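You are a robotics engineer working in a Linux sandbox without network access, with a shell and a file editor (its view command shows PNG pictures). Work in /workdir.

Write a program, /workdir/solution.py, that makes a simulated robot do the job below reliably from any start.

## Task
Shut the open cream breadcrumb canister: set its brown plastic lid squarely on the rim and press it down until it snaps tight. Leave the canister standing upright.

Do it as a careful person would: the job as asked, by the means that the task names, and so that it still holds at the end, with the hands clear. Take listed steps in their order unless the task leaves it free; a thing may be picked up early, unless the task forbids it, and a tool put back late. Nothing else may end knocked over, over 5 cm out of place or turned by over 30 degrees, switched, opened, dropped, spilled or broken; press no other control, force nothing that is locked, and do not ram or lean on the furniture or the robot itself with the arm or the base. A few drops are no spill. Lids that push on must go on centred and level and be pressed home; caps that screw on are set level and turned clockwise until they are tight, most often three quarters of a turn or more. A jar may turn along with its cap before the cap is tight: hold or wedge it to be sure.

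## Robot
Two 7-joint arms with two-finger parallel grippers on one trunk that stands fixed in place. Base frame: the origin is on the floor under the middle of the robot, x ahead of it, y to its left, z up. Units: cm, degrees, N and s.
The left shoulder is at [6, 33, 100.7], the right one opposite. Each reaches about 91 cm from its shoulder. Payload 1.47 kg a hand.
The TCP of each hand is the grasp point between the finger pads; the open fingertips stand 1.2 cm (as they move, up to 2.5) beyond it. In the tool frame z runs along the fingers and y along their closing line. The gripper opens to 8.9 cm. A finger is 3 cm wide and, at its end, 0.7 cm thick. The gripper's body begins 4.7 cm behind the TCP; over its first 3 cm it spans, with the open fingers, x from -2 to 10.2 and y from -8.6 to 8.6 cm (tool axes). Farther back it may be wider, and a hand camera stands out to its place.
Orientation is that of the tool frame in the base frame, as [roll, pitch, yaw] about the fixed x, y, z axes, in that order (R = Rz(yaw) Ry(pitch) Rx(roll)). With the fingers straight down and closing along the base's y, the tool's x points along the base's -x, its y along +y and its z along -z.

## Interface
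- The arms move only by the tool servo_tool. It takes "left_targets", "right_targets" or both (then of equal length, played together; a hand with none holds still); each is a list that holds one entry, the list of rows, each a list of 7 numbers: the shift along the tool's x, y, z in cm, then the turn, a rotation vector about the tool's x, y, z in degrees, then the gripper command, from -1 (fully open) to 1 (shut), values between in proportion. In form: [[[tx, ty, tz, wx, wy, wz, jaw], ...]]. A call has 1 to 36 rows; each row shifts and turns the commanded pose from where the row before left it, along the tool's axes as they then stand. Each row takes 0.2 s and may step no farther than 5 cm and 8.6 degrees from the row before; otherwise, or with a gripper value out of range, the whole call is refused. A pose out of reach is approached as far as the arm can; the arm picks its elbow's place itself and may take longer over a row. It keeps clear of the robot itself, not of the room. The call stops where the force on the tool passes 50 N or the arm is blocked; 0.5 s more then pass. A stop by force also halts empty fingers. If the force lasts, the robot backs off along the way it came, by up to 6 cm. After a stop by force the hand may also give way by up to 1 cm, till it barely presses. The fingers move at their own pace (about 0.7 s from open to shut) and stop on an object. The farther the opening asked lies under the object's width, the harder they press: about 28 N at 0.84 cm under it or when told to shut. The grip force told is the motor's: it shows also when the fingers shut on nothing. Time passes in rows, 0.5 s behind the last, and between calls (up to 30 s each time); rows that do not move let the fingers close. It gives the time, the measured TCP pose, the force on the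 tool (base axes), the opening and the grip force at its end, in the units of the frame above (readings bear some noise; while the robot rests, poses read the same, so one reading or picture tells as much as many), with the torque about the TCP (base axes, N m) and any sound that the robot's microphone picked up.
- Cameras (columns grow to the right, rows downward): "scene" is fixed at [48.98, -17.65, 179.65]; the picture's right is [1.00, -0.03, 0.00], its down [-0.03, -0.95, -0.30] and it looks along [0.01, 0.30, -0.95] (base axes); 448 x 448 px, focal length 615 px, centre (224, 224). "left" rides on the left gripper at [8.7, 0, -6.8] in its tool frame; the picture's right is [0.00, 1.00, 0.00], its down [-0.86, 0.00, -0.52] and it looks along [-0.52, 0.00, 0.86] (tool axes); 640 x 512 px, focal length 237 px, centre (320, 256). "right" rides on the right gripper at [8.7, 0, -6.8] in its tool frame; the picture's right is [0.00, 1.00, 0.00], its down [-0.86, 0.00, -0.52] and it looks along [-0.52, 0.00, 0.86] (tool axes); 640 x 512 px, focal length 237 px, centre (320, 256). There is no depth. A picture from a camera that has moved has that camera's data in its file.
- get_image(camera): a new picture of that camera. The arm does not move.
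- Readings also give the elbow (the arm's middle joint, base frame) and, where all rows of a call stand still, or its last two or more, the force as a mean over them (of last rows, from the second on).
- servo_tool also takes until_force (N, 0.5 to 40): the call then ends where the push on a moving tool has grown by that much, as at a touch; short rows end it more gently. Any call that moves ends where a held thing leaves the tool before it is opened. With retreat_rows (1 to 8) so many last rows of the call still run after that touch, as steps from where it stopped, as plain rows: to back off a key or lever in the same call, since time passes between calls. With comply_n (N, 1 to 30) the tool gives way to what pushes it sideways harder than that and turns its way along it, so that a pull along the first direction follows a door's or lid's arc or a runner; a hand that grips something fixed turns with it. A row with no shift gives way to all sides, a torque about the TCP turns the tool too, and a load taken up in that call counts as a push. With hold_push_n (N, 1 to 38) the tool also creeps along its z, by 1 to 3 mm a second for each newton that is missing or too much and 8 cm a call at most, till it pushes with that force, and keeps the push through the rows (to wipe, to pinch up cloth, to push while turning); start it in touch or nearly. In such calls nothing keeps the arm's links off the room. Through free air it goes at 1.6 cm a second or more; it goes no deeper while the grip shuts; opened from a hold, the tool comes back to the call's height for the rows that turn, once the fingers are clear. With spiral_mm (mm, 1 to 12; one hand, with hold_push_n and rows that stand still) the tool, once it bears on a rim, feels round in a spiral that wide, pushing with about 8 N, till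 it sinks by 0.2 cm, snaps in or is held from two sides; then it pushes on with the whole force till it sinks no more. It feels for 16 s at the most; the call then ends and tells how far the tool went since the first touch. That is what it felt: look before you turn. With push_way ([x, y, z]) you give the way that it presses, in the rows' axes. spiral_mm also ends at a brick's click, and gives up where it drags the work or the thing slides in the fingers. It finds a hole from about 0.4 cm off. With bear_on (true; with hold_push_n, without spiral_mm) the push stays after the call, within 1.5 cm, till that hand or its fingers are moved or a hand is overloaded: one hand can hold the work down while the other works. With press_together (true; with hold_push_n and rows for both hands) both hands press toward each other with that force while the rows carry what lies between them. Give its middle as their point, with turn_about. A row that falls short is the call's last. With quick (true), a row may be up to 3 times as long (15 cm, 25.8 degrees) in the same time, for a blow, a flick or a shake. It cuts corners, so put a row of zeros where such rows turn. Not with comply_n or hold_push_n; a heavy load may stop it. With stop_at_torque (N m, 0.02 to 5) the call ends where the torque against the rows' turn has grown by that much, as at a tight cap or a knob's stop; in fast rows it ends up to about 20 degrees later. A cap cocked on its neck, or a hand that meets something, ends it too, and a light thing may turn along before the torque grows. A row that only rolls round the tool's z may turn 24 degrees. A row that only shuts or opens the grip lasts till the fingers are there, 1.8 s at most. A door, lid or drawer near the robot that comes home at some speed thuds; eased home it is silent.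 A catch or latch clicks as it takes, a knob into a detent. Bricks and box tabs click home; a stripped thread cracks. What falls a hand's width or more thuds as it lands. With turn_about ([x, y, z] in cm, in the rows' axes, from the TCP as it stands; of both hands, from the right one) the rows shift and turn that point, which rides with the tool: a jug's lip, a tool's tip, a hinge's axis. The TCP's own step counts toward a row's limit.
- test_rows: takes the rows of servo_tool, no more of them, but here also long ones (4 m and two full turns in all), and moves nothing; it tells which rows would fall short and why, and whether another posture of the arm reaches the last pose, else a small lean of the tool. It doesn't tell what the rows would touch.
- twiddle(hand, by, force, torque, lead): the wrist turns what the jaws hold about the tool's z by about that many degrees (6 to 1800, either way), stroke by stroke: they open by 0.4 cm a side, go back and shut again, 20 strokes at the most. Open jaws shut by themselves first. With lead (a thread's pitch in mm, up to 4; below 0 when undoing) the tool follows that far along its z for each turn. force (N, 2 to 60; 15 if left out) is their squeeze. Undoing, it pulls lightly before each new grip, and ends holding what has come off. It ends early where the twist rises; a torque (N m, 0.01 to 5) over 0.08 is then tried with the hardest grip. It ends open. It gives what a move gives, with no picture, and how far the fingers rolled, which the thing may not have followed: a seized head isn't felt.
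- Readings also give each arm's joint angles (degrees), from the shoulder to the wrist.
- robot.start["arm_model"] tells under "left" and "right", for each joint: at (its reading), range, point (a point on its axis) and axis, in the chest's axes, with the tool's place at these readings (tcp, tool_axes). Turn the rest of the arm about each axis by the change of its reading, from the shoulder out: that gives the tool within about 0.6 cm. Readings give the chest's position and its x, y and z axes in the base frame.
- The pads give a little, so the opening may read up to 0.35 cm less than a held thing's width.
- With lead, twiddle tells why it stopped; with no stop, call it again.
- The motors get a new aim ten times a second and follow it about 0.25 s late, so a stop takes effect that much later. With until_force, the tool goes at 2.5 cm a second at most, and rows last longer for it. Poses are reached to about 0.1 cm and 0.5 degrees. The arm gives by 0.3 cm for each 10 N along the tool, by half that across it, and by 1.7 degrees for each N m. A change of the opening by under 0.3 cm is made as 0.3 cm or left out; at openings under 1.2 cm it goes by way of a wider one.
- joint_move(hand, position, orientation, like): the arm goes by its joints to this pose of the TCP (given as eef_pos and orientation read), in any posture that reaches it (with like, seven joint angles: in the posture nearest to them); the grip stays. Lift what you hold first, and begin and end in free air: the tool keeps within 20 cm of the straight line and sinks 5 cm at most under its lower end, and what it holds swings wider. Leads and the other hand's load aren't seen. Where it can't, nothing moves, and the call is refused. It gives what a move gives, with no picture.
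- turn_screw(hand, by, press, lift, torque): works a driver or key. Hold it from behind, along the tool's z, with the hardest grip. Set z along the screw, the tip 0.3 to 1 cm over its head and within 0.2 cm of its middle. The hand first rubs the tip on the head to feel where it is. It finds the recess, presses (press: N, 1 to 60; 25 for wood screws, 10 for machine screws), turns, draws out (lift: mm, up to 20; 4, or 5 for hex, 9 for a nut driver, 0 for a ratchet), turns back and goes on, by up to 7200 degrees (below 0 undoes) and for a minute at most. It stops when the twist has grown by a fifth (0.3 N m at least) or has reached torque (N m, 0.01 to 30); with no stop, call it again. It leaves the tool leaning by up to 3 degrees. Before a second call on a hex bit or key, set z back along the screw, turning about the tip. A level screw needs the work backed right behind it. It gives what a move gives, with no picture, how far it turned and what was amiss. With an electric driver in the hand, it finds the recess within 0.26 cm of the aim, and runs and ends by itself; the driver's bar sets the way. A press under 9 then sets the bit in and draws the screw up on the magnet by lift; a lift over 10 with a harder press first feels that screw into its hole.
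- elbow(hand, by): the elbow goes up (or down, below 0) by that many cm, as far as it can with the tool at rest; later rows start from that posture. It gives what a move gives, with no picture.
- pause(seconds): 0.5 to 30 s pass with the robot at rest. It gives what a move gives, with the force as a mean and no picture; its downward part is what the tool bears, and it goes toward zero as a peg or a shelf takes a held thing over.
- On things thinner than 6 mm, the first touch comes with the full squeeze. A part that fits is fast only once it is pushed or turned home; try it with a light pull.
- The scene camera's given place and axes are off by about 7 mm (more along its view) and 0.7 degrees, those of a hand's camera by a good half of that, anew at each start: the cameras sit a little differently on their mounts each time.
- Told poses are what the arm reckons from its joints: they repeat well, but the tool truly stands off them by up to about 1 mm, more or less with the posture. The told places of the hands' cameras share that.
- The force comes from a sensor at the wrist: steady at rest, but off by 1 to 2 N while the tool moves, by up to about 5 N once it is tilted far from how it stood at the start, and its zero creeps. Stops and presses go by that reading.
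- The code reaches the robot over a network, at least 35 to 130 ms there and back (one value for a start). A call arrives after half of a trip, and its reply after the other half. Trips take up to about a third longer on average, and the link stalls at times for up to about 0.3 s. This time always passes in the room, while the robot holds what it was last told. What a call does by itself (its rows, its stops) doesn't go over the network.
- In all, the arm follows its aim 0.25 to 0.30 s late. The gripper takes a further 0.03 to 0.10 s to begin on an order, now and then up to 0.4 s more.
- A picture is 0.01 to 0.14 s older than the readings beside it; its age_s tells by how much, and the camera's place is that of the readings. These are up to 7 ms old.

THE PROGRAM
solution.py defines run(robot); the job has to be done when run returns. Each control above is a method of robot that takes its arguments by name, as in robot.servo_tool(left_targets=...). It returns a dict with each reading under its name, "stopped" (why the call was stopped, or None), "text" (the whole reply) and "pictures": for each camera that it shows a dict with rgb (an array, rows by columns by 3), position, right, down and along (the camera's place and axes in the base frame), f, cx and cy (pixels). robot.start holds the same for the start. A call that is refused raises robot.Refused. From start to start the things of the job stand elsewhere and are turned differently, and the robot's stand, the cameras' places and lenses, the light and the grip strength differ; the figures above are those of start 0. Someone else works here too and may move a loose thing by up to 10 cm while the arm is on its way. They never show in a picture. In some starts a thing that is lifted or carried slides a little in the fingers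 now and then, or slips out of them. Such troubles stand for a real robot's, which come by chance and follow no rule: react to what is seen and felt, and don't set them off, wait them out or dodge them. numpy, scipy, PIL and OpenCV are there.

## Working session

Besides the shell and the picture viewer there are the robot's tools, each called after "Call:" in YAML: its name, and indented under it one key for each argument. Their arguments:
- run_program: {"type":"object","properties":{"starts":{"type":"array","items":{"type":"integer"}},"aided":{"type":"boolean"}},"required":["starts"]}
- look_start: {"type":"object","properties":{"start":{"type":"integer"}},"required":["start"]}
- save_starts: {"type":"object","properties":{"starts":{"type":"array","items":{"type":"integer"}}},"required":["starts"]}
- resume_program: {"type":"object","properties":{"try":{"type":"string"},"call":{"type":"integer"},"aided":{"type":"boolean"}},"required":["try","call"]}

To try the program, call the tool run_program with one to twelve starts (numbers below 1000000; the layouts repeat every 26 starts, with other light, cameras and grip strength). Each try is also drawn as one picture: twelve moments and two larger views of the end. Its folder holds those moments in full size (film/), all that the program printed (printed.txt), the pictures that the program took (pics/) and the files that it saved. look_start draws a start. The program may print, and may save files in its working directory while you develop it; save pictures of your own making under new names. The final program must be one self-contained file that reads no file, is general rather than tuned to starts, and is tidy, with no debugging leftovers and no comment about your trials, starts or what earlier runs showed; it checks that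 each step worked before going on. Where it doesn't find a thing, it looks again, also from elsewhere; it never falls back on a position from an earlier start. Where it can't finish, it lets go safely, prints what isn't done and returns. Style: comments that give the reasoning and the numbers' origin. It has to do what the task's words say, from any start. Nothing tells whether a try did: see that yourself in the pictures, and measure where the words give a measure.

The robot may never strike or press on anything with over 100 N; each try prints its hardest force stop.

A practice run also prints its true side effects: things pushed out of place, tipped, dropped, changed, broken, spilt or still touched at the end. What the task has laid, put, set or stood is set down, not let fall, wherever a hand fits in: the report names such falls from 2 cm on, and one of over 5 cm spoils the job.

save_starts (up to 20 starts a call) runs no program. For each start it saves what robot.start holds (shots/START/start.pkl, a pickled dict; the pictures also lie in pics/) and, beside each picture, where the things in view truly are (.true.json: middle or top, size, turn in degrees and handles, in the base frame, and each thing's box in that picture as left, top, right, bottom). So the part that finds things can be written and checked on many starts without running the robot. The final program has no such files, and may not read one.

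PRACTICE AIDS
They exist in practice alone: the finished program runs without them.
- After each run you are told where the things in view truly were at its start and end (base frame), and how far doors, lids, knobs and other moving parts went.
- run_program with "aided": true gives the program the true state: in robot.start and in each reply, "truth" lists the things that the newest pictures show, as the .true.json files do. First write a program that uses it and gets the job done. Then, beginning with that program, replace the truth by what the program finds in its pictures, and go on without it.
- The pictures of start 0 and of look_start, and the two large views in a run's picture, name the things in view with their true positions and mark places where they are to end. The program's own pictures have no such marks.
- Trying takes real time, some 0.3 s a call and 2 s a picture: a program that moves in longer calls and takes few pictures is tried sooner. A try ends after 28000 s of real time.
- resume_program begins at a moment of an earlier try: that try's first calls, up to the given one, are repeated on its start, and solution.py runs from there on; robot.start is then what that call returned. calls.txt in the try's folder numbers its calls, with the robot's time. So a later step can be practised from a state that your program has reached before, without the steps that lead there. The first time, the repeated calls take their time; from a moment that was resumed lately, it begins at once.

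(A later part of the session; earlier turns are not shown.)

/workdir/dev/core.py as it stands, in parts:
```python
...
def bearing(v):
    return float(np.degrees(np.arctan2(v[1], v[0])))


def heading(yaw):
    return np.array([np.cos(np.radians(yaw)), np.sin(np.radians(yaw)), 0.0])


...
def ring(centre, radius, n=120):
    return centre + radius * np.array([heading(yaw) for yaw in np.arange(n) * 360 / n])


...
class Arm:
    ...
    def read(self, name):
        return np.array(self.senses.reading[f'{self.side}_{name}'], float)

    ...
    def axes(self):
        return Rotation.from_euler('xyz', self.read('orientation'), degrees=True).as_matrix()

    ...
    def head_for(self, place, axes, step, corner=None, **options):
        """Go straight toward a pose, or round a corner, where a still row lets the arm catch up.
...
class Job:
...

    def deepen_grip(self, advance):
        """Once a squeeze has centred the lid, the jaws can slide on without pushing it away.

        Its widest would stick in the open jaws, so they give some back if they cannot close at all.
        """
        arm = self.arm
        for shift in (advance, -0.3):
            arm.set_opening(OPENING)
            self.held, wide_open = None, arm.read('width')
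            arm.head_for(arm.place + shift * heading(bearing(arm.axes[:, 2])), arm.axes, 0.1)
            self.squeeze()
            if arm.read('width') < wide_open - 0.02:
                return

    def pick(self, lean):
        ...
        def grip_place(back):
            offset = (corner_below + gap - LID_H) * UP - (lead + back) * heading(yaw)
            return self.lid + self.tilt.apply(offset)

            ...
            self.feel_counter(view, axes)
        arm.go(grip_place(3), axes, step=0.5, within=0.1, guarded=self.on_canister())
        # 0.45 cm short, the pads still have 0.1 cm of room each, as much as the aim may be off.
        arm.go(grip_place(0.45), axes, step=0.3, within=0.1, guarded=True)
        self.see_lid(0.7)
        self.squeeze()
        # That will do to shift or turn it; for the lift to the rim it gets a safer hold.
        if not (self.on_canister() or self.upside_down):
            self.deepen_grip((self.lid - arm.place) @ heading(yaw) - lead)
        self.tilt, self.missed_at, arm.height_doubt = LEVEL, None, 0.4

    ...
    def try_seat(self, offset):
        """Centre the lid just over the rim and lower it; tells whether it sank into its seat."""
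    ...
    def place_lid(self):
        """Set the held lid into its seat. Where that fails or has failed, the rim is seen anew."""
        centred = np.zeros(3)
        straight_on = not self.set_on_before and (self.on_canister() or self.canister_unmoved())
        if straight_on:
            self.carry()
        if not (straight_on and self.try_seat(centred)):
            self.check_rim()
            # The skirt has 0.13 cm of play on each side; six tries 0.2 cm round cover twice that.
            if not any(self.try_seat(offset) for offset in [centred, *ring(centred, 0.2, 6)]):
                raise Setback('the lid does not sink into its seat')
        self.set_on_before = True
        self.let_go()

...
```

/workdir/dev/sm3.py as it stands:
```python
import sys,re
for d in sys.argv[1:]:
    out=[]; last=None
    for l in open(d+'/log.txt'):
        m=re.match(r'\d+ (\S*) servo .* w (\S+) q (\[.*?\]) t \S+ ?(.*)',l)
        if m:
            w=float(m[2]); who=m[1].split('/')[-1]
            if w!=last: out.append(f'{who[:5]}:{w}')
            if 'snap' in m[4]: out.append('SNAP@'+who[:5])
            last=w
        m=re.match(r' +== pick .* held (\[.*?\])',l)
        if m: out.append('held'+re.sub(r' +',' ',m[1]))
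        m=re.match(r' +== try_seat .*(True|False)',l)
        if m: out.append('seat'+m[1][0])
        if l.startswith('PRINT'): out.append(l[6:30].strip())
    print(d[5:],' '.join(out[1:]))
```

Call:
run_program:
  starts: [26,27,29,31,33,80,81,82,83,84,85,86]
  aided: true

```text
start 26: the program ran to its end; ended at 137 s after 90 calls; force stops 0; side effects: none; picture: runs/040_start26/film.png
truly, at the start (base frame, cm): breadcrumb canister middle [67.5, 14.9, 96.0], turned 174.0 degrees; breadcrumb canister lid middle [55.9, -10.6, 90.4], turned -135.0 degrees
truly, at the end (base frame, cm): breadcrumb canister middle [67.5, 14.8, 96.0], turned 174.0 degrees
truly, parts that move: top right drawer unit drawer slides from 0 (shut) to 475 (open) mm: 0 at the start, 0 to 0 on the way, 0 at the end; second right drawer unit drawer slides from 0 (shut) to 475 (open) mm: 0 at the start, 0 to 0 on the way, 0 at the end; third right drawer unit drawer slides from 0 (shut) to 475 (open) mm: 0 at the start, 0 to 0 on the way, 0 at the end
Done: the lid is snapped tight and the canister stands upright.

start 27: the program ran to its end; ended at 251 s after 163 calls; force stops 0; side effects: none; picture: runs/040_start27/film.png
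truly, at the start (base frame, cm): breadcrumb canister middle [84.4, 6.6, 96.0], turned -85.0 degrees; breadcrumb canister lid middle [52.3, -14.1, 90.4], turned -135.0 degrees
truly, at the end (base frame, cm): breadcrumb canister middle [84.4, 6.6, 96.0], turned -85.0 degrees
truly, parts that move: top right drawer unit drawer slides from 0 (shut) to 475 (open) mm: 0 at the start, 0 to 0 on the way, 0 at the end; second right drawer unit drawer slides from 0 (shut) to 475 (open) mm: 0 at the start, 0 to 0 on the way, 0 at the end; third right drawer unit drawer slides from 0 (shut) to 475 (open) mm: 0 at the start, 0 to 0 on the way, 0 at the end
Starting over, as the lid has slipped out of the fingers.
Starting over, as the lid has slipped out of the fingers.
Done: the lid is snapped tight and the canister stands upright.

start 29: the program ran to its end; ended at 118 s after 82 calls; force stops 0; side effects: none; picture: runs/040_start29/film.png
truly, at the start (base frame, cm): breadcrumb canister middle [53.3, 2.8, 96.0], turned 138.0 degrees; breadcrumb canister lid middle [45.3, -7.1, 90.4], turned -135.0 degrees
truly, at the end (base frame, cm): breadcrumb canister middle [53.3, 2.9, 96.0], turned 138.0 degrees
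truly, parts that move: top right drawer unit drawer slides from 0 (shut) to 475 (open) mm: 0 at the start, 0 to 0 on the way, 0 at the end; second right drawer unit drawer slides from 0 (shut) to 475 (open) mm: 0 at the start, 0 to 0 on the way, 0 at the end; third right drawer unit drawer slides from 0 (shut) to 475 (open) mm: 0 at the start, 0 to 0 on the way, 0 at the end
Done: the lid is snapped tight and the canister stands upright.

start 31: the program ran to its end; ended at 127 s after 83 calls; force stops 0; side effects: none; picture: runs/040_start31/film.png
truly, at the start (base frame, cm): breadcrumb canister middle [72.1, 14.5, 96.0], turned 176.0 degrees; breadcrumb canister lid middle [55.9, -10.6, 90.4], turned -135.0 degrees
truly, at the end (base frame, cm): breadcrumb canister middle [72.1, 14.5, 96.0], turned 176.0 degrees
truly, parts that move: top right drawer unit drawer slides from 0 (shut) to 475 (open) mm: 0 at the start, 0 to 0 on the way, 0 at the end; second right drawer unit drawer slides from 0 (shut) to 475 (open) mm: 0 at the start, 0 to 0 on the way, 0 at the end; third right drawer unit drawer slides from 0 (shut) to 475 (open) mm: 0 at the start, 0 to 0 on the way, 0 at the end
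Done: the lid is snapped tight and the canister stands upright.

start 33: the program ran to its end; ended at 152 s after 109 calls; force stops 0; side effects: none; picture: runs/040_start33/film.png
truly, at the start (base frame, cm): breadcrumb canister middle [66.4, -8.5, 96.0], turned 69.0 degrees; breadcrumb canister lid middle [52.3, -14.1, 90.4], turned -135.0 degrees
truly, at the end (base frame, cm): breadcrumb canister middle [66.5, -8.5, 96.0], turned 69.0 degrees
truly, parts that move: top right drawer unit drawer slides from 0 (shut) to 475 (open) mm: 0 at the start, 0 to 0 on the way, 0 at the end; second right drawer unit drawer slides from 0 (shut) to 475 (open) mm: 0 at the start, 0 to 0 on the way, 0 at the end; third right drawer unit drawer slides from 0 (shut) to 475 (open) mm: 0 at the start, 0 to 0 on the way, 0 at the end
Starting over, as the lid has slipped out of the fingers.
Done: the lid is snapped tight and the canister stands upright.

start 80: the program ran to its end; ended at 121 s after 85 calls; force stops 0; side effects: none; picture: runs/040_start80/film.png
truly, at the start (base frame, cm): breadcrumb canister middle [54.0, 4.7, 96.0], turned 151.0 degrees; breadcrumb canister lid middle [45.3, -7.1, 90.4], turned -135.0 degrees; top right drawer unit drawer middle [53.6, -11.2, 78.1], slid to 0.0 (shut 0.0, open 47.5); baking tray middle [71.8, -19.4, 90.9], turned -135.0 degrees
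truly, at the end (base frame, cm): breadcrumb canister middle [54.1, 4.6, 96.0], turned 151.0 degrees
truly, parts that move: top right drawer unit drawer slides from 0 (shut) to 475 (open) mm: 0 at the start, 0 to 0 on the way, 0 at the end
Done: the lid is snapped tight and the canister stands upright.

start 81: the program ran to its end; ended at 219 s after 180 calls; force stops 0; side effects: none; picture: runs/040_start81/film.png
truly, at the start (base frame, cm): breadcrumb canister middle [53.3, 2.8, 96.0], turned 138.0 degrees; breadcrumb canister lid middle [45.3, -7.1, 90.4], turned -135.0 degrees
truly, at the end (base frame, cm): breadcrumb canister middle [53.3, 2.9, 96.0], turned 138.0 degrees
truly, parts that move: top right drawer unit drawer slides from 0 (shut) to 475 (open) mm: 0 at the start, 0 to 0 on the way, 0 at the end; second right drawer unit drawer slides from 0 (shut) to 475 (open) mm: 0 at the start, 0 to 0 on the way, 0 at the end; third right drawer unit drawer slides from 0 (shut) to 475 (open) mm: 0 at the start, 0 to 0 on the way, 0 at the end
Done: the lid is snapped tight and the canister stands upright.

start 82: the program ran to its end; ended at 130 s after 88 calls; force stops 0; side effects: none; picture: runs/040_start82/film.png
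truly, at the start (base frame, cm): breadcrumb canister middle [73.2, 24.1, 96.0], turned 24.0 degrees; breadcrumb canister lid middle [52.3, -7.1, 90.4], turned -135.0 degrees
truly, at the end (base frame, cm): breadcrumb canister middle [73.2, 24.1, 96.0], turned 24.0 degrees
truly, parts that move: top right drawer unit drawer slides from 0 (shut) to 475 (open) mm: 0 at the start, 0 to 0 on the way, 0 at the end; second right drawer unit drawer slides from 0 (shut) to 475 (open) mm: 0 at the start, 0 to 0 on the way, 0 at the end; third right drawer unit drawer slides from 0 (shut) to 475 (open) mm: 0 at the start, 0 to 0 on the way, 0 at the end
Done: the lid is snapped tight and the canister stands upright.

start 83: the program ran to its end; ended at 169 s after 117 calls; force stops 0; side effects: none; picture: runs/040_start83/film.png
truly, at the start (base frame, cm): breadcrumb canister middle [72.1, 14.5, 96.0], turned 176.0 degrees; breadcrumb canister lid middle [55.9, -10.6, 90.4], turned -135.0 degrees
truly, at the end (base frame, cm): breadcrumb canister middle [72.1, 14.5, 96.0], turned 176.0 degrees
truly, parts that move: top right drawer unit drawer slides from 0 (shut) to 475 (open) mm: 0 at the start, 0 to 0 on the way, 0 at the end; second right drawer unit drawer slides from 0 (shut) to 475 (open) mm: 0 at the start, 0 to 0 on the way, 0 at the end; third right drawer unit drawer slides from 0 (shut) to 475 (open) mm: 0 at the start, 0 to 0 on the way, 0 at the end
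Starting over, as the lid has slipped out of the fingers.
Done: the lid is snapped tight and the canister stands upright.

start 84: the program ran to its end; ended at 124 s after 80 calls; force stops 0; side effects: none; picture: runs/040_start84/film.png
truly, at the start (base frame, cm): breadcrumb canister middle [63.7, 10.5, 96.0], turned 36.0 degrees; breadcrumb canister lid middle [48.8, -10.6, 90.4], turned -135.0 degrees
truly, at the end (base frame, cm): breadcrumb canister middle [63.7, 10.5, 96.0], turned 36.0 degrees
truly, parts that move: top right drawer unit drawer slides from 0 (shut) to 475 (open) mm: 0 at the start, 0 to 0 on the way, 0 at the end; second right drawer unit drawer slides from 0 (shut) to 475 (open) mm: 0 at the start, 0 to 0 on the way, 0 at the end; third right drawer unit drawer slides from 0 (shut) to 475 (open) mm: 0 at the start, 0 to 0 on the way, 0 at the end
Done: the lid is snapped tight and the canister stands upright.

start 85: the program ran to its end; ended at 128 s after 89 calls; force stops 0; side effects: none; picture: runs/040_start85/film.png
truly, at the start (base frame, cm): breadcrumb canister middle [66.4, -8.5, 96.0], turned 69.0 degrees; breadcrumb canister lid middle [52.3, -14.1, 90.4], turned -135.0 degrees
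truly, at the end (base frame, cm): breadcrumb canister middle [66.4, -8.5, 96.0], turned 69.0 degrees
truly, parts that move: top right drawer unit drawer slides from 0 (shut) to 475 (open) mm: 0 at the start, 0 to 0 on the way, 0 at the end; second right drawer unit drawer slides from 0 (shut) to 475 (open) mm: 0 at the start, 0 to 0 on the way, 0 at the end; third right drawer unit drawer slides from 0 (shut) to 475 (open) mm: 0 at the start, 0 to 0 on the way, 0 at the end
Done: the lid is snapped tight and the canister stands upright.

start 86: the program ran to its end; ended at 128 s after 87 calls; force stops 0; side effects: none; picture: runs/040_start86/film.png
truly, at the start (base frame, cm): breadcrumb canister middle [63.8, 6.7, 96.0], turned -6.0 degrees; breadcrumb canister lid middle [52.3, -14.1, 90.4], turned -135.0 degrees
truly, at the end (base frame, cm): breadcrumb canister middle [63.8, 6.7, 96.0], turned -6.0 degrees
truly, parts that move: top right drawer unit drawer slides from 0 (shut) to 475 (open) mm: 0 at the start, 0 to 0 on the way, 0 at the end; second right drawer unit drawer slides from 0 (shut) to 475 (open) mm: 0 at the start, 0 to 0 on the way, 0 at the end; third right drawer unit drawer slides from 0 (shut) to 475 (open) mm: 0 at the start, 0 to 0 on the way, 0 at the end
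Done: the lid is snapped tight and the canister stands upright.
```

```bash
cd /workdir; python dev/sm3.py runs/040*
```

```text
040_start26 squee:8.64 deepe:8.88 squee:8.77 held[-0.48 -0.01 1.42] seatT let_g:8.88 finge:0.0 SNAP@press press:8.88 Done: the lid is snapped
040_start27 squee:8.64 deepe:8.88 squee:8.76 held[-0.49 0.06 1.39] carry:7.6 Starting over, as the li let_g:8.88 squee:8.64 deepe:8.88 squee:8.8 held[-0.48 0.02 1.31] carry:7.6 Starting over, as the li let_g:8.88 squee:8.68 deepe:8.88 squee:8.8 held[-0.4 0.07 1.34] seatT let_g:8.88 finge:0.0 SNAP@press press:8.88 Done: the lid is snapped
040_start29 squee:8.73 deepe:8.88 squee:8.77 held[-0.21 -0.06 1.61] seatT let_g:8.88 finge:0.0 SNAP@press press:8.88 Done: the lid is snapped
040_start31 squee:8.72 deepe:8.87 squee:8.83 held[-0.39 -0.03 1.44] carry:8.76 seatT let_g:8.87 finge:0.0 SNAP@press press:8.83 Done: the lid is snapped
040_start33 squee:8.68 deepe:8.88 squee:8.83 held[-0.45 0.04 1.39] carry:7.6 Starting over, as the li let_g:8.88 squee:8.71 held[-0.21 0. 1.71] seatT let_g:8.88 finge:0.0 SNAP@press press:8.88 Done: the lid is snapped
040_start80 squee:8.64 deepe:8.88 squee:8.76 held[-0.32 -0.06 1.4 ] carry:8.68 seatT let_g:8.88 finge:0.0 SNAP@press press:8.88 Done: the lid is snapped
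040_start81 squee:8.73 deepe:8.87 squee:8.76 held[-0.44 -0.03 1.38] seatF check:8.64 seatF seatF seatF seatF seatF seatT let_g:8.87 squee:8.76 held[-0.19 -0.04 1.63] seatT let_g:8.87 finge:0.0 SNAP@press press:8.87 Done: the lid is snapped
040_start82 squee:8.64 deepe:8.89 squee:8.75 held[-0.51 0.03 1.38] seatT let_g:8.89 finge:0.0 SNAP@press press:8.89 Done: the lid is snapped
040_start83 squee:8.68 deepe:8.88 squee:8.81 held[-0.49 -0.07 1.41] carry:7.59 Starting over, as the li let_g:8.88 squee:8.71 deepe:8.88 squee:8.84 held[-0.51 0.03 1.37] seatT let_g:8.88 finge:0.0 SNAP@press press:8.88 Done: the lid is snapped
040_start84 squee:8.64 deepe:8.88 squee:8.8 held[-0.5 -0.07 1.38] seatT let_g:8.88 finge:0.0 SNAP@press press:8.88 Done: the lid is snapped
040_start85 squee:8.64 deepe:8.88 squee:8.83 held[-0.42 -0.03 1.44] seatT let_g:8.88 SNAP@let_g finge:0.0 press:8.88 Done: the lid is snapped
040_start86 squee:8.67 deepe:8.88 squee:8.8 held[-0.49 0.05 1.36] try_s:8.76 seatT let_g:8.88 finge:0.0 SNAP@press press:8.88 Done: the lid is snapped
```

```bash
cd /workdir; sed 's/  */ /g; s/place_lid\///; s/<genexpr>\///' runs/040_start81/log.txt | grep -v "rim seen" | grep -E "measure_rim lid|== pick|deepen|carry|try_seat lid|## off|n3[0-9] |locate_lid lid|check_rim lid|try_seat/see_held/see_lid IMG" | cut -c1-210 | head -70
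```

```text
 == locate_lid lid [44.83 -7.42 90.38] rim [ 53.09 3.1 101.76] tilt 0.0 held None None 
 == measure_rim lid [44.83 -7.42 90.38] rim [ 53.33 2.88 102.04] tilt 0.0 held None None [-0.35 -0.57 -0.44 0.25 0.39 -0.13]
33 pick/feel_counter servo r n34 {'until_f': 2} [41.42 -9.69 91.95] [-180. -45.1 33.4] F [0.6 0.3 0.7] w 8.87 q [38, -18, -2, 168, 9, -16, -7] t 48.3 stopped in row 22 (right hand): the force on the tool change
43 pick/deepen_grip servo r n1 [44.4 -7.58 92.14] [-179.7 -44.6 33.2] F [0.2 0.3 0.1] w 8.87 q [40, -11, -5, 161, 7, -16, -6] t 57.7 
44 pick/deepen_grip servo r n6 [44.82 -7.31 92.18] [-179.7 -44.6 33.2] F [0.7 0.6 0.1] w 8.87 q [40, -10, -5, 160, 7, -15, -6] t 59.5 
45 pick/deepen_grip/squeeze servo r n1 [44.82 -7.31 92.2 ] [-179.6 -44.6 33.1] F [0.6 0.4 0.4] w 8.76 q [40, -10, -5, 160, 7, -15, -6] t 60.4 
47 pick/deepen_grip/squeeze/see_held/see_lid IMG right true lid [45.3 -6.9 91. 0. ] rim [ 53.3 2.8 102. 0. ]
 == pick lid [45.34 -6.92 90.91] rim [ 53.29 2.85 102.09] tilt 0.0 held [-0.44 -0.03 1.38] None [-0.35 -0.53 -0.5 0.25 0.38 -0.12]
49 carry servo r n9 [ 52.76 2.44 105.23] [179.9 -45.1 37. ] F [ 0.5 0.3 -0.3] w 8.76 q [25, -4, 12, 128, 2, 10, -2] t 65.7 
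 == carry lid [ 53.27 2.86 103.94] rim [ 53.29 2.85 102.09] tilt 0.0 held [-0.44 -0.03 1.38] None 
52 try_seat/see_held/see_lid IMG right true lid [ 53.3 2.9 103.5 2. ] rim [ 53.3 2.8 102. 0. ]
55 try_seat/see_held/see_lid IMG right true lid [ 53.3 2.9 103.5 2. ] rim [ 53.3 2.8 102. 0. ]
59 try_seat/see_held/see_lid IMG right true lid [ 53.2 2.8 103.5 2. ] rim [ 53.3 2.8 102. 0. ]
62 try_seat/see_held/see_lid IMG right true lid [ 53.2 2.9 103.6 2. ] rim [ 53.3 2.8 102. 0. ]
63 try_seat servo r n36 {'until_f': 2} [ 52.68 2.43 104.19] [179.8 -45.1 37.1] F [0.9 0.4 0.9] w 8.76 q [25, -3, 12, 130, 2, 9, -1] t 80.4 stopped in row 20 (right hand): the force on the tool change 
 ## off [0.03 0.08 0.71]
 == try_seat lid [ 53.32 2.93 102.8 ] rim [ 53.29 2.85 102.09] tilt 0.0 held [-0.41 -0.02 1.56] False 
 == check_rim lid [ 46.13 -5.75 105.17] rim [ 53.29 2.85 102.09] tilt 0.0 held [-0.39 -0.04 1.56] None 
71 try_seat/see_held/see_lid IMG right true lid [ 53.4 2.8 103.2 1. ] rim [ 53.3 2.8 102. 0. ]
74 try_seat/see_held/see_lid IMG right true lid [ 53.3 2.8 103.4 1. ] rim [ 53.3 2.8 102. 0. ]
77 try_seat/see_held/see_lid IMG right true lid [ 53.3 2.9 103.5 1. ] rim [ 53.3 2.8 102. 0. ]
80 try_seat/see_held/see_lid IMG right true lid [ 53.2 2.9 103.5 1. ] rim [ 53.3 2.8 102. 0. ]
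81 try_seat servo r n36 {'until_f': 2} [ 52.53 2.3 104.58] [179.9 -44.9 37.4] F [0.4 0.5 1.2] w 8.64 q [24, -4, 13, 130, 4, 10, -3] t 99.2 stopped in row 16 (right hand): the force on the tool change 
 ## off [-0.01 0.01 0.77]
 == try_seat lid [ 53.28 2.86 102.86] rim [ 53.29 2.85 102.09] tilt 0.0 held [-0.55 0. 1.88] False 
85 try_seat/see_held/see_lid IMG right true lid [ 53.5 2.8 103.5 1. ] rim [ 53.3 2.8 102. 0. ]
86 try_seat servo r n36 {'until_f': 2} [ 52.7 2.29 104.53] [180. -44.9 36.8] F [1.1 0.2 0.8] w 8.64 q [24, -4, 13, 129, 2, 10, -2] t 106.1 stopped in row 17 (right hand): the force on the tool change 
 ## off [0.19 0.01 0.72]
 == try_seat lid [ 53.47 2.87 102.81] rim [ 53.29 2.85 102.09] tilt 0.0 held [-0.53 0. 1.9 ] False 
90 try_seat/see_held/see_lid IMG right true lid [ 53.4 3.1 103.5 1. ] rim [ 53.3 2.8 102. 0. ]
93 try_seat/see_held/see_lid IMG right true lid [ 53.4 3.1 103.5 1. ] rim [ 53.3 2.8 102. 0. ]
96 try_seat/see_held/see_lid IMG right true lid [ 53.4 3. 103.5 1. ] rim [ 53.3 2.8 102. 0. ]
99 try_seat/see_held/see_lid IMG right true lid [ 53.4 3.1 103.5 1. ] rim [ 53.3 2.8 102. 0. ]
100 try_seat servo r n36 {'until_f': 2} [ 52.61 2.49 104.6 ] [179.9 -45. 37.4] F [1. 0.5 1.3] w 8.64 q [24, -4, 13, 129, 3, 10, -2] t 119.3 stopped in row 18 (right hand): the force on the tool change 
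 ## off [0.1 0.19 0.78]
 == try_seat lid [ 53.39 3.04 102.87] rim [ 53.29 2.85 102.09] tilt 0.0 held [-0.55 0.03 1.9 ] False 
103 try_seat/see_held/see_lid IMG right true lid [ 53.1 3. 103.5 1. ] rim [ 53.3 2.8 102. 0. ]
104 try_seat servo r n36 {'until_f': 2} [ 52.4 2.42 104.6 ] [179.9 -45. 37.4] F [0.6 0.6 1.2] w 8.64 q [24, -4, 13, 130, 3, 10, -2] t 126.0 stopped in row 18 (right hand): the force on the tool change 
 ## off [-0.11 0.14 0.8 ]
 == try_seat lid [ 53.18 3. 102.89] rim [ 53.29 2.85 102.09] tilt 0.0 held [-0.53 0.01 1.9 ] False 
107 try_seat/see_held/see_lid IMG right true lid [ 53. 2.8 103.5 1. ] rim [ 53.3 2.8 102. 0. ]
108 try_seat servo r n36 {'until_f': 2} [ 52.28 2.29 104.6 ] [179.9 -45. 37.4] F [0.6 0.4 1.2] w 8.64 q [24, -4, 13, 130, 4, 9, -3] t 132.2 stopped in row 17 (right hand): the force on the tool change 
 ## off [-0.25 0.04 0.79]
 == try_seat lid [ 53.04 2.89 102.88] rim [ 53.29 2.85 102.09] tilt 0.0 held [-0.53 -0.02 1.9 ] False 
112 try_seat/see_held/see_lid IMG right true lid [ 53.1 2.6 103.5 1. ] rim [ 53.3 2.8 102. 0. ]
113 try_seat servo r n36 {'until_f': 2} [ 52.38 2.01 104.35] [-179.9 -45. 36.7] F [ 0.6 -0.3 1. ] w 8.64 q [24, -4, 13, 130, 3, 9, -2] t 140.2 stopped in row 22 (right hand): the force on the tool change 
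 ## off [-0.13 -0.23 0.51]
 == try_seat lid [ 53.16 2.62 102.6 ] rim [ 53.29 2.85 102.09] tilt 0.0 held [-0.54 -0.02 1.94] True 
 == locate_lid lid [ 53.12 2.63 102.7 ] rim [ 53.29 2.85 102.09] tilt 4.4 held None None 
 == pick lid [ 53.19 2.72 102.68] rim [ 53.29 2.85 102.09] tilt 0.0 held [-0.19 -0.04 1.63] None [-0.35 -0.53 -0.5 0.25 0.38 -0.12]
 == check_rim lid [ 46.41 -5.54 105.31] rim [ 53.29 2.85 102.09] tilt 0.0 held [-0.19 -0.04 1.66] None 
144 try_seat/see_held/see_lid IMG right true lid [ 53.3 2.9 103.5 1. ] rim [ 53.3 2.8 102. 0. ]
147 try_seat/see_held/see_lid IMG right true lid [ 53.3 2.8 103.5 2. ] rim [ 53.3 2.8 102. 0. ]
150 try_seat/see_held/see_lid IMG right true lid [ 53.2 2.9 103.5 1. ] rim [ 53.3 2.8 102. 0. ]
153 try_seat/see_held/see_lid IMG right true lid [ 53.3 2.8 103.5 1. ] rim [ 53.3 2.8 102. 0. ]
154 try_seat servo r n36 {'until_f': 2} [ 52.37 2.06 103.9 ] [179.8 -49.3 37.1] F [ 1.2 0.1 -0.6] w 8.76 q [24, -4, 13, 134, 4, 1, -3] t 185.2 stopped in row 18 (right hand): the force on the tool change 
 ## off [-0.05 -0.1 0.62]
 == try_seat lid [ 53.23 2.76 102.71] rim [ 53.29 2.85 102.09] tilt 0.0 held [-0.18 -0.04 1.62] True 
 == locate_lid lid [ 53.33 2.87 102.41] rim [ 53.33 2.87 102.09] tilt 0.6 held None None 
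167 press/fingertips_on_lid servo r n34 {'until_f': 2} [ 52.8 2.41 105.23] [-179.9 -45.3 37.3] F [ 0.8 -0.5 1.2] w 0.0 q [24, -4, 13, 129, 4, 10, -4] t 203.4 stopped in row 19 (right hand): the force on the too
 == locate_lid lid [ 53.34 2.89 102.29] rim [ 53.34 2.89 102.09] tilt 0.4 held None None 
```

```bash
cd /workdir; for r in 040_start29 040_start80 039_start60; do echo "## $r"; sed 's/  */ /g; s/place_lid\///; s/q \[[^]]*\]//' runs/$r/log.txt | grep -A7 -B3 -m1 "pick/squeeze servo" | cut -c1-170; done
```

```text
## 040_start29
34 pick servo r n2 [42.32 -8.87 92.07] [179.9 -45.1 33.1] F [ 0.4 -1.1 -1.1] w 8.88  t 54.6 
35 pick servo r n9 {'until_f': 8.0} [44.44 -7.51 92.1 ] [-179.7 -44.5 32.8] F [ 0.3 -0.9 -0.9] w 8.88  t 57.0 
37 pick/see_lid IMG right true lid [45.3 -7. 90.9 0. ] rim [ 53.3 2.8 102. 0. ]
38 pick/squeeze servo r n1 [44.44 -7.51 92.12] [-179.7 -44.6 33. ] F [ 0.4 -1.4 -0.6] w 8.73  t 59.4 
40 pick/squeeze/see_held/see_lid IMG right true lid [45.3 -7. 91. 0. ] rim [ 53.3 2.8 102. 0. ]
 == see_held lid [45.41 -6.82 90.83] rim [ 53.43 2.98 102.04] tilt 0.0 held [-0.05 -0.04 1.76] 
41 pick/deepen_grip servo r n1 [44.43 -7.51 92.12] [-179.7 -44.6 33. ] F [ 0.3 -1.3 -0.9] w 8.88  t 62.1 
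42 pick/deepen_grip servo r n6 [44.97 -7.19 92.02] [-179.7 -44.6 33. ] F [ 0.5 -1. -0.8] w 8.88  t 63.9 
43 pick/deepen_grip/squeeze servo r n1 [44.96 -7.18 92.06] [-179.7 -44.6 33. ] F [ 0.4 -1. -0.7] w 8.88  t 64.9 
45 pick/deepen_grip/squeeze/see_held/see_lid IMG right true lid [45.3 -6.9 91. 0. ] rim [ 53.3 2.8 102. 0. ]
 == see_held lid [45.46 -6.77 90.82] rim [ 53.43 2.98 102.04] tilt 0.0 held [-0.41 -0.07 1.34] 
## 040_start80
36 pick servo l n1 {'until_f': 8.0} [44.54 -6.25 92.23] [-179.9 -45.6 -45.2] F [-0.5 -0.3 -0.8] w 8.88  t 60.3 
37 pick servo l n1 {'until_f': 8.0} [44.53 -6.37 92.09] [-179.8 -44.8 -45.3] F [-0.4 -0.2 -0.8] w 8.88  t 61.1 
39 pick/see_lid IMG left true lid [45.3 -7.1 90.9 0. ] rim [ 54. 4.7 102. 0. ]
40 pick/squeeze servo l n1 [44.53 -6.37 92.14] [-179.9 -44.9 -45.2] F [-0.1 0. -0.1] w 8.64  t 63.4 
42 pick/squeeze/see_held/see_lid IMG left true lid [45.3 -7.1 91. 0. ] rim [ 54. 4.7 102. 0. ]
 == see_held lid [45.31 -7.09 90.88] rim [ 53.96 4.66 102.08] tilt 0.0 held [-0.14 -0.04 1.64] 
43 pick/deepen_grip servo l n1 [44.49 -6.36 92.07] [-179.9 -44.8 -45.7] F [-0.6 -0.2 -0.6] w 8.88  t 66.2 
44 pick/deepen_grip servo l n5 [44.75 -6.65 92.09] [-179.9 -44.8 -45.7] F [-0.7 -0.2 -0.8] w 8.88  t 67.7 
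45 pick/deepen_grip/squeeze servo l n1 [44.75 -6.64 92.1 ] [-179.9 -44.8 -45.8] F [-0.7 -0.2 -0.3] w 8.76  t 68.7 
47 pick/deepen_grip/squeeze/see_held/see_lid IMG left true lid [45.3 -7.2 91. 0. ] rim [ 54. 4.7 102. 0. ]
 == see_held lid [45.32 -7.14 90.89] rim [ 53.96 4.66 102.08] tilt 0.0 held [-0.32 -0.06 1.4 ] 
## 039_start60
34 pick servo l n1 [ 49.83 -11.53 92.05] [179.7 -45.2 -45.4] F [ 0.5 -0.1 -0.7] w 8.88  t 54.0 
35 pick servo l n9 {'until_f': 8.0} [ 51.71 -13.37 92.18] [-179.9 -44.8 -45.7] F [ 0.4 -0.2 -0.4] w 8.88  t 56.4 
37 pick/see_lid IMG left true lid [ 52.3 -14.1 90.9 0. ] rim [ 63.8 6.6 102. 0. ]
38 pick/squeeze servo l n1 [ 51.7 -13.37 92.16] [-179.9 -44.8 -45.7] F [ 0.3 0. -0.6] w 8.64  t 58.7 
40 pick/squeeze/see_held/see_lid IMG left true lid [ 52.4 -14.2 91. 0. ] rim [ 63.8 6.6 102. 0. ]
 == see_held lid [ 52.44 -14.11 90.85] rim [ 63.82 6.72 102.06] tilt 0.0 held [-0.18 -0.01 1.67] 
41 pick/deepen_grip servo l n1 [ 51.7 -13.37 92.15] [-179.9 -44.8 -45.7] F [ 0.1 0.1 -0.7] w 8.88  t 61.4 
42 pick/deepen_grip servo l n5 [ 51.97 -13.67 92.2 ] [-179.9 -44.8 -45.7] F [ 0.2 0. -0.8] w 8.88  t 63.0 
43 pick/deepen_grip/squeeze servo l n1 [ 51.97 -13.67 92.21] [-179.9 -44.8 -45.7] F [ 0.3 0.1 -0.7] w 8.72  t 64.0 
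45 pick/deepen_grip/squeeze/see_held/see_lid IMG left true lid [ 52.4 -14.2 91. 0. ] rim [ 63.8 6.6 102. 0. ]
 == see_held lid [ 52.45 -14.14 90.85] rim [ 63.82 6.72 102.06] tilt 0.0 held [-0.48 -0.01 1.44] 
```

```bash
cd /workdir; python - <<'EOF'
s = open('dev/core.py').read()
def rep(a, b):
    global s
    assert s.count(a) == 1, (s.count(a), a)
    s = s.replace(a, b)
rep("def deepen_grip(self, advance):", "def deepen_grip(self, place):")
rep('''        for shift in (advance, -0.3):
''', '''        for back in (0.0, 0.2):
''')
rep("arm.head_for(arm.place + shift * heading(bearing(arm.axes[:, 2])), arm.axes, 0.1)",
    "arm.head_for(place - back * heading(bearing(arm.axes[:, 2])), arm.axes, 0.1)")
rep("self.deepen_grip((self.lid - arm.place) @ heading(yaw) - lead)", "self.deepen_grip(grip_place(0))")
rep('''            # The skirt has 0.13 cm of play on each side; six tries 0.2 cm round cover twice that.
            if not any(self.try_seat(offset) for offset in [centred, *ring(centred, 0.2, 6)]):
''', '''            # The skirt has about 0.12 cm of play on each side; six tries round cover twice that.
            if not any(self.try_seat(offset) for offset in [centred, *ring(centred, 0.15, 6)]):
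''')
open('dev/core.py', 'w').write(s)
EOF
awk 'length > 100' dev/core.py; cat dev/x10.py dev/x11.py | cut -c1-200; cat dev/core.py dev/hook.py dev/x11.py > solution.py
```

```text
# inject: lid set down close to the canister (low release), then a wrong belief about the canister
def _run(robot):
    J = Job(robot); J.survey()
    seed = int(abs(J.lid[0] * 1000)); rng = np.random.default_rng(seed)
    todo = [('drop', a) for a in (0, 50, -50)] + [('move', r) for r in (1.2, 3.2, 9.5)]
    real_place = J.place_lid
    def bad_place():
        kind, v = todo.pop(0); A = J.arm
        if kind == 'drop':
            spot = J.rim + 9.6 * heading(bearing(J.home - J.rim) + v)
            for z in np.arange(3, 15, 1.0):
                if J.clearance(spot, A.outward(spot)) > 0.8 or z >= 11: break
            A.rise(J.rim[2] + 4); A.go(*J.holding(spot + 2.5 * UP)); A.go(*J.holding(at_height(spot, J.rim[2] - CAN_H + z)))
            _l('EV drop', v, z, spot); J.held = None; A.set_opening(OPENING); A.rise(J.rim[2] + TRAVEL); J.lid = at_height(spot, J.home[2])
        else:
            J.rim = J.rim + v * heading(rng.uniform(0, 360)); _l('EV move', v, J.rim)
            if todo:
                real_let_go = J.let_go
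                def back():
                    J.let_go = real_let_go; _l('EV seated', J.lid, _T['lid']); J.clear_hand()
                J.let_go = back
            real_place()
        if not todo: J.place_lid = real_place
    J.place_lid = bad_place
    J.survey = lambda: None
    try: J.do(); _l('EV done', _T)
    except GiveUp as e: _l('EV giveup', e)
    J.clear_hand(); J.arm.park()
# inject: far lean, blank start pictures, a deaf microphone
def _run(robot):
    x = robot.start['left_eef_pos'][0]
    J = Job(robot); J.survey(); mode = MODES[int(round(J.lid[1] / 3.5))] if False else None
    key = min(MODES, key=lambda y: abs(y - J.lid[1])); mode = MODES[key]; _l('EV mode', mode)
    J = Job(robot)
    if 'lean' in mode: REACH[45.0] = 50
    if 'blank' in mode:
        for p in robot.start['pictures'].values(): p['rgb'] = p['rgb'] * 0 + 100
    if 'noscene' in mode:
        def scene(): 
            p = robot.get_image(camera='scene')['pictures']['scene']; p['rgb'] = p['rgb'] * 0 + 100; return View(p)
        J.scene = scene
    if 'deaf' in mode: J.snapped = lambda: False
    if 'weak' in mode:
        real = J.press
        def fake(): J.press = real; J.pressed = True
        J.press = fake
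    try: J.do(); _l('EV done', _T)
    except GiveUp as e: _l('EV giveup', e)
    J.clear_hand(); J.arm.park()
MODES = {-7.1: 'lean deaf', -14.1: 'blank noscene', -3.5: 'blank weak', 0.0: 'lean noscene'}
```

Call:
run_program:
  starts: [4,8,9,10]
  aided: true

```text
start 4: the program ran to its end; ended at 165 s after 103 calls; force stops 0; side effects: none; picture: runs/041_start4/film.png
truly, at the start (base frame, cm): breadcrumb canister middle [73.2, 24.1, 96.0], turned 24.0 degrees; breadcrumb canister lid middle [52.3, -7.1, 90.4], turned -135.0 degrees; top right drawer unit drawer middle [60.7, -11.2, 78.1], slid to 0.0 (shut 0.0, open 47.5)
truly, at the end (base frame, cm): breadcrumb canister middle [73.4, 24.2, 96.0], turned 25.0 degrees
truly, parts that move: top right drawer unit drawer slides from 0 (shut) to 475 (open) mm: 0 at the start, 0 to 0 on the way, 0 at the end; second right drawer unit drawer slides from 0 (shut) to 475 (open) mm: 0 at the start, 0 to 0 on the way, 0 at the end; third right drawer unit drawer slides from 0 (shut) to 475 (open) mm: 0 at the start, 0 to 0 on the way, 0 at the end

start 8: the program ran to its end; ended at 149 s after 87 calls; force stops 0; side effects: none; picture: runs/041_start8/film.png
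truly, at the start (base frame, cm): breadcrumb canister middle [63.8, 6.7, 96.0], turned -6.0 degrees; breadcrumb canister lid middle [52.3, -14.1, 90.4], turned -135.0 degrees
truly, at the end (base frame, cm): breadcrumb canister middle [63.8, 6.6, 96.0], turned -6.0 degrees
truly, parts that move: top right drawer unit drawer slides from 0 (shut) to 475 (open) mm: 0 at the start, 0 to 0 on the way, 0 at the end; second right drawer unit drawer slides from 0 (shut) to 475 (open) mm: 0 at the start, 0 to 0 on the way, 0 at the end; third right drawer unit drawer slides from 0 (shut) to 475 (open) mm: 0 at the start, 0 to 0 on the way, 0 at the end

start 9: the program ran to its end; ended at 231 s after 135 calls; force stops 0; side effects: none; picture: runs/041_start9/film.png
truly, at the start (base frame, cm): breadcrumb canister middle [71.5, 26.4, 96.0], turned -1.0 degrees; breadcrumb canister lid middle [48.8, -3.5, 90.4], turned -135.0 degrees
truly, at the end (base frame, cm): breadcrumb canister middle [71.5, 26.4, 96.0], turned -1.0 degrees; breadcrumb canister lid middle [71.5, 26.4, 101.9], turned -99.0 degrees
truly, parts that move: top right drawer unit drawer slides from 0 (shut) to 475 (open) mm: 0 at the start, 0 to 0 on the way, 0 at the end; second right drawer unit drawer slides from 0 (shut) to 475 (open) mm: 0 at the start, 0 to 0 on the way, 0 at the end; third right drawer unit drawer slides from 0 (shut) to 475 (open) mm: 0 at the start, 0 to 0 on the way, 0 at the end

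start 10: the program ran to its end; ended at 330 s after 229 calls; force stops 0; side effects: none; picture: runs/041_start10/film.png
truly, at the start (base frame, cm): breadcrumb canister middle [72.7, 21.1, 96.0], turned -165.0 degrees; breadcrumb canister lid middle [52.3, 0.0, 90.4], turned -135.0 degrees
truly, at the end (base frame, cm): breadcrumb canister middle [72.7, 21.1, 96.0], turned -165.0 degrees
truly, parts that move: top right drawer unit drawer slides from 0 (shut) to 475 (open) mm: 0 at the start, 0 to 0 on the way, 0 at the end; second right drawer unit drawer slides from 0 (shut) to 475 (open) mm: 0 at the start, 0 to 0 on the way, 0 at the end; third right drawer unit drawer slides from 0 (shut) to 475 (open) mm: 0 at the start, 0 to 0 on the way, 0 at the end
Starting over, as the lid does not sink into its seat.
```

```bash
cd /workdir; python dev/sm3.py runs/041*; cat dev/core.py dev/hook.py dev/x10.py > solution.py
```

```text
041_start10 squee:8.67 deepe:8.88 squee:8.84 held[-0.56 0.07 1.46] seatF seatF seatF seatF seatF seatF seatF Starting over, as the li let_g:8.88 squee:8.71 deepe:8.88 squee:8.71 held[-0.42 0.07 1.66] seatT let_g:8.88 finge:0.0 SNAP@press press:8.88
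041_start4 squee:8.67 deepe:8.88 squee:8.83 held[-0.53 -0.06 1.32] seatT let_g:8.88 finge:0.0 SNAP@press press:8.88 squee:8.67 held[-0.44 -0.03 1.72] let_g:8.88
041_start8 squee:8.64 deepe:8.89 squee:8.79 held[-0.42 0.07 1.25] seatT let_g:8.89 finge:0.0 SNAP@press press:8.89
041_start9 squee:8.67 deepe:8.88 squee:8.8 held[-0.46 0.01 1.37] seatT let_g:8.88 squee:8.67 held[-0.09 0.08 1.77] try_s:8.63 seatT let_g:8.88 finge:0.0 SNAP@press press:8.84
```

Call:
run_program:
  starts: [4,8,9,10]
  aided: true

```text
start 4: the program ran to its end; ended at 288 s after 190 calls; force stops 0; side effects: crumb can/cap on the floor; picture: runs/042_start4/film.png
truly, at the start (base frame, cm): breadcrumb canister middle [73.2, 24.1, 96.0], turned 24.0 degrees; breadcrumb canister lid middle [52.3, -7.1, 90.4], turned -135.0 degrees; top right drawer unit drawer middle [60.7, -11.2, 78.1], slid to 0.0 (shut 0.0, open 47.5)
truly, at the end (base frame, cm): breadcrumb canister middle [73.1, 24.2, 96.0], turned 24.0 degrees
truly, parts that move: top right drawer unit drawer slides from 0 (shut) to 475 (open) mm: 0 at the start, 0 to 0 on the way, 0 at the end; second right drawer unit drawer slides from 0 (shut) to 475 (open) mm: 0 at the start, 0 to 0 on the way, 0 at the end; third right drawer unit drawer slides from 0 (shut) to 475 (open) mm: 0 at the start, 0 to 0 on the way, 0 at the end

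start 8: the program ran to its end; ended at 562 s after 362 calls; force stops 0; side effects: none; picture: runs/042_start8/film.png
truly, at the start (base frame, cm): breadcrumb canister middle [63.8, 6.7, 96.0], turned -6.0 degrees; breadcrumb canister lid middle [52.3, -14.1, 90.4], turned -135.0 degrees
truly, at the end (base frame, cm): breadcrumb canister middle [63.7, 6.8, 96.0], turned -6.0 degrees
truly, parts that move: top right drawer unit drawer slides from 0 (shut) to 475 (open) mm: 0 at the start, 0 to 0 on the way, 0 at the end; second right drawer unit drawer slides from 0 (shut) to 475 (open) mm: 0 at the start, 0 to 0 on the way, 0 at the end; third right drawer unit drawer slides from 0 (shut) to 475 (open) mm: 0 at the start, 0 to 0 on the way, 0 at the end

start 9: the program ran to its end; ended at 552 s after 347 calls; force stops 0; side effects: none; picture: runs/042_start9/film.png
truly, at the start (base frame, cm): breadcrumb canister middle [71.5, 26.4, 96.0], turned -1.0 degrees; breadcrumb canister lid middle [48.8, -3.5, 90.4], turned -135.0 degrees
truly, at the end (base frame, cm): breadcrumb canister middle [71.4, 26.7, 96.0], turned -1.0 degrees; breadcrumb canister lid middle [71.4, 26.7, 101.9], turned -164.0 degrees
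truly, parts that move: top right drawer unit drawer slides from 0 (shut) to 475 (open) mm: 0 at the start, 0 to 0 on the way, 0 at the end; second right drawer unit drawer slides from 0 (shut) to 475 (open) mm: 0 at the start, 0 to 0 on the way, 0 at the end; third right drawer unit drawer slides from 0 (shut) to 475 (open) mm: 0 at the start, 0 to 0 on the way, 0 at the end; right base cupboard door turns from 0 (shut) to 108 (open) degrees: 0 at the start, 0 to 0 on the way, 0 at the end

start 10: the program ran to its end; ended at 575 s after 367 calls; force stops 0; side effects: none; picture: runs/042_start10/film.png
truly, at the start (base frame, cm): breadcrumb canister middle [72.7, 21.1, 96.0], turned -165.0 degrees; breadcrumb canister lid middle [52.3, 0.0, 90.4], turned -135.0 degrees
truly, at the end (base frame, cm): breadcrumb canister middle [72.6, 21.5, 96.0], turned -166.0 degrees
truly, parts that move: top right drawer unit drawer slides from 0 (shut) to 475 (open) mm: 0 at the start, 0 to 0 on the way, 0 at the end; second right drawer unit drawer slides from 0 (shut) to 475 (open) mm: 0 at the start, 0 to 0 on the way, 0 at the end; third right drawer unit drawer slides from 0 (shut) to 475 (open) mm: 0 at the start, 0 to 0 on the way, 0 at the end
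```

```bash
cd /workdir; python dev/sm3.py runs/042*
```

```text
042_start10 squee:8.71 deepe:8.88 squee:8.84 held[-0.43 -0. 1.36] :8.88 squee:8.67 deepe:8.88 squee:8.8 held[-0.22 0.01 1.56] :8.76 :8.88 finge:0.0 drag:8.88 squee:8.67 deepe:8.88 squee:8.84 held[-0.31 0.01 1.57] :8.8 :8.88 squee:8.71 deepe:8.88 squee:8.84 held[-0.24 0.04 1.53] seatF seatT clear:8.8 let_g:8.88 squee:8.71 deepe:8.88 squee:8.84 held[-0.24 0.02 1.41] seatT clear:8.8 let_g:8.88 squee:8.67 deepe:8.88 squee:8.84 held[-0.36 0.05 1.39] seatT let_g:8.88 finge:0.0 SNAP@press press:8.88
042_start4 squee:8.67 deepe:8.88 squee:8.77 held[-0.43 0.01 1.44] :8.88 finge:0.0 drag:8.88 squee:8.67 deepe:8.88 squee:8.77 held[-0.38 0.05 1.47] :8.88 finge:0.0 drag:8.88 squee:8.72 deepe:8.88 squee:8.8 held[-0.47 0.02 1.33] :8.88
042_start8 squee:8.64 deepe:8.89 squee:8.79 held[-0.45 0.08 1.28] :8.89 squee:8.71 deepe:8.89 squee:8.79 held[-0.37 0.1 1.33] :8.89 finge:0.0 drag:8.89 squee:8.71 deepe:8.89 squee:8.79 held[-0.41 0.12 1.36] :8.89 squee:8.75 deepe:8.89 squee:8.79 held[-0.41 0.14 1.36] seatF seatT let_g:8.89 squee:8.71 deepe:8.89 squee:8.79 held[-0.47 0.08 1.38] seatT let_g:8.89 squee:8.71 deepe:8.89 squee:8.79 held[-0.36 0.11 1.33] seatT let_g:8.89 finge:0.0 SNAP@press press:8.89
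042_start9 squee:8.63 deepe:8.88 squee:8.8 held[-0.33 0.02 1.36] :8.88 squee:8.67 deepe:8.88 squee:8.8 held[-0.39 -0.02 1.34] :8.88 finge:0.0 drag:8.88 squee:8.76 deepe:8.88 squee:8.84 held[-0.39 -0. 1.34] :8.88 squee:8.71 deepe:8.88 squee:8.84 held[-0.35 0.07 1.37] seatF seatT let_g:8.88 squee:8.63 deepe:8.88 squee:8.84 held[-0.53 0.04 1.35] seatT let_g:8.88 squee:8.63 deepe:8.88 squee:8.84 held[-0.43 0.05 1.42] seatT let_g:8.88 finge:0.0 SNAP@press press:8.88
```

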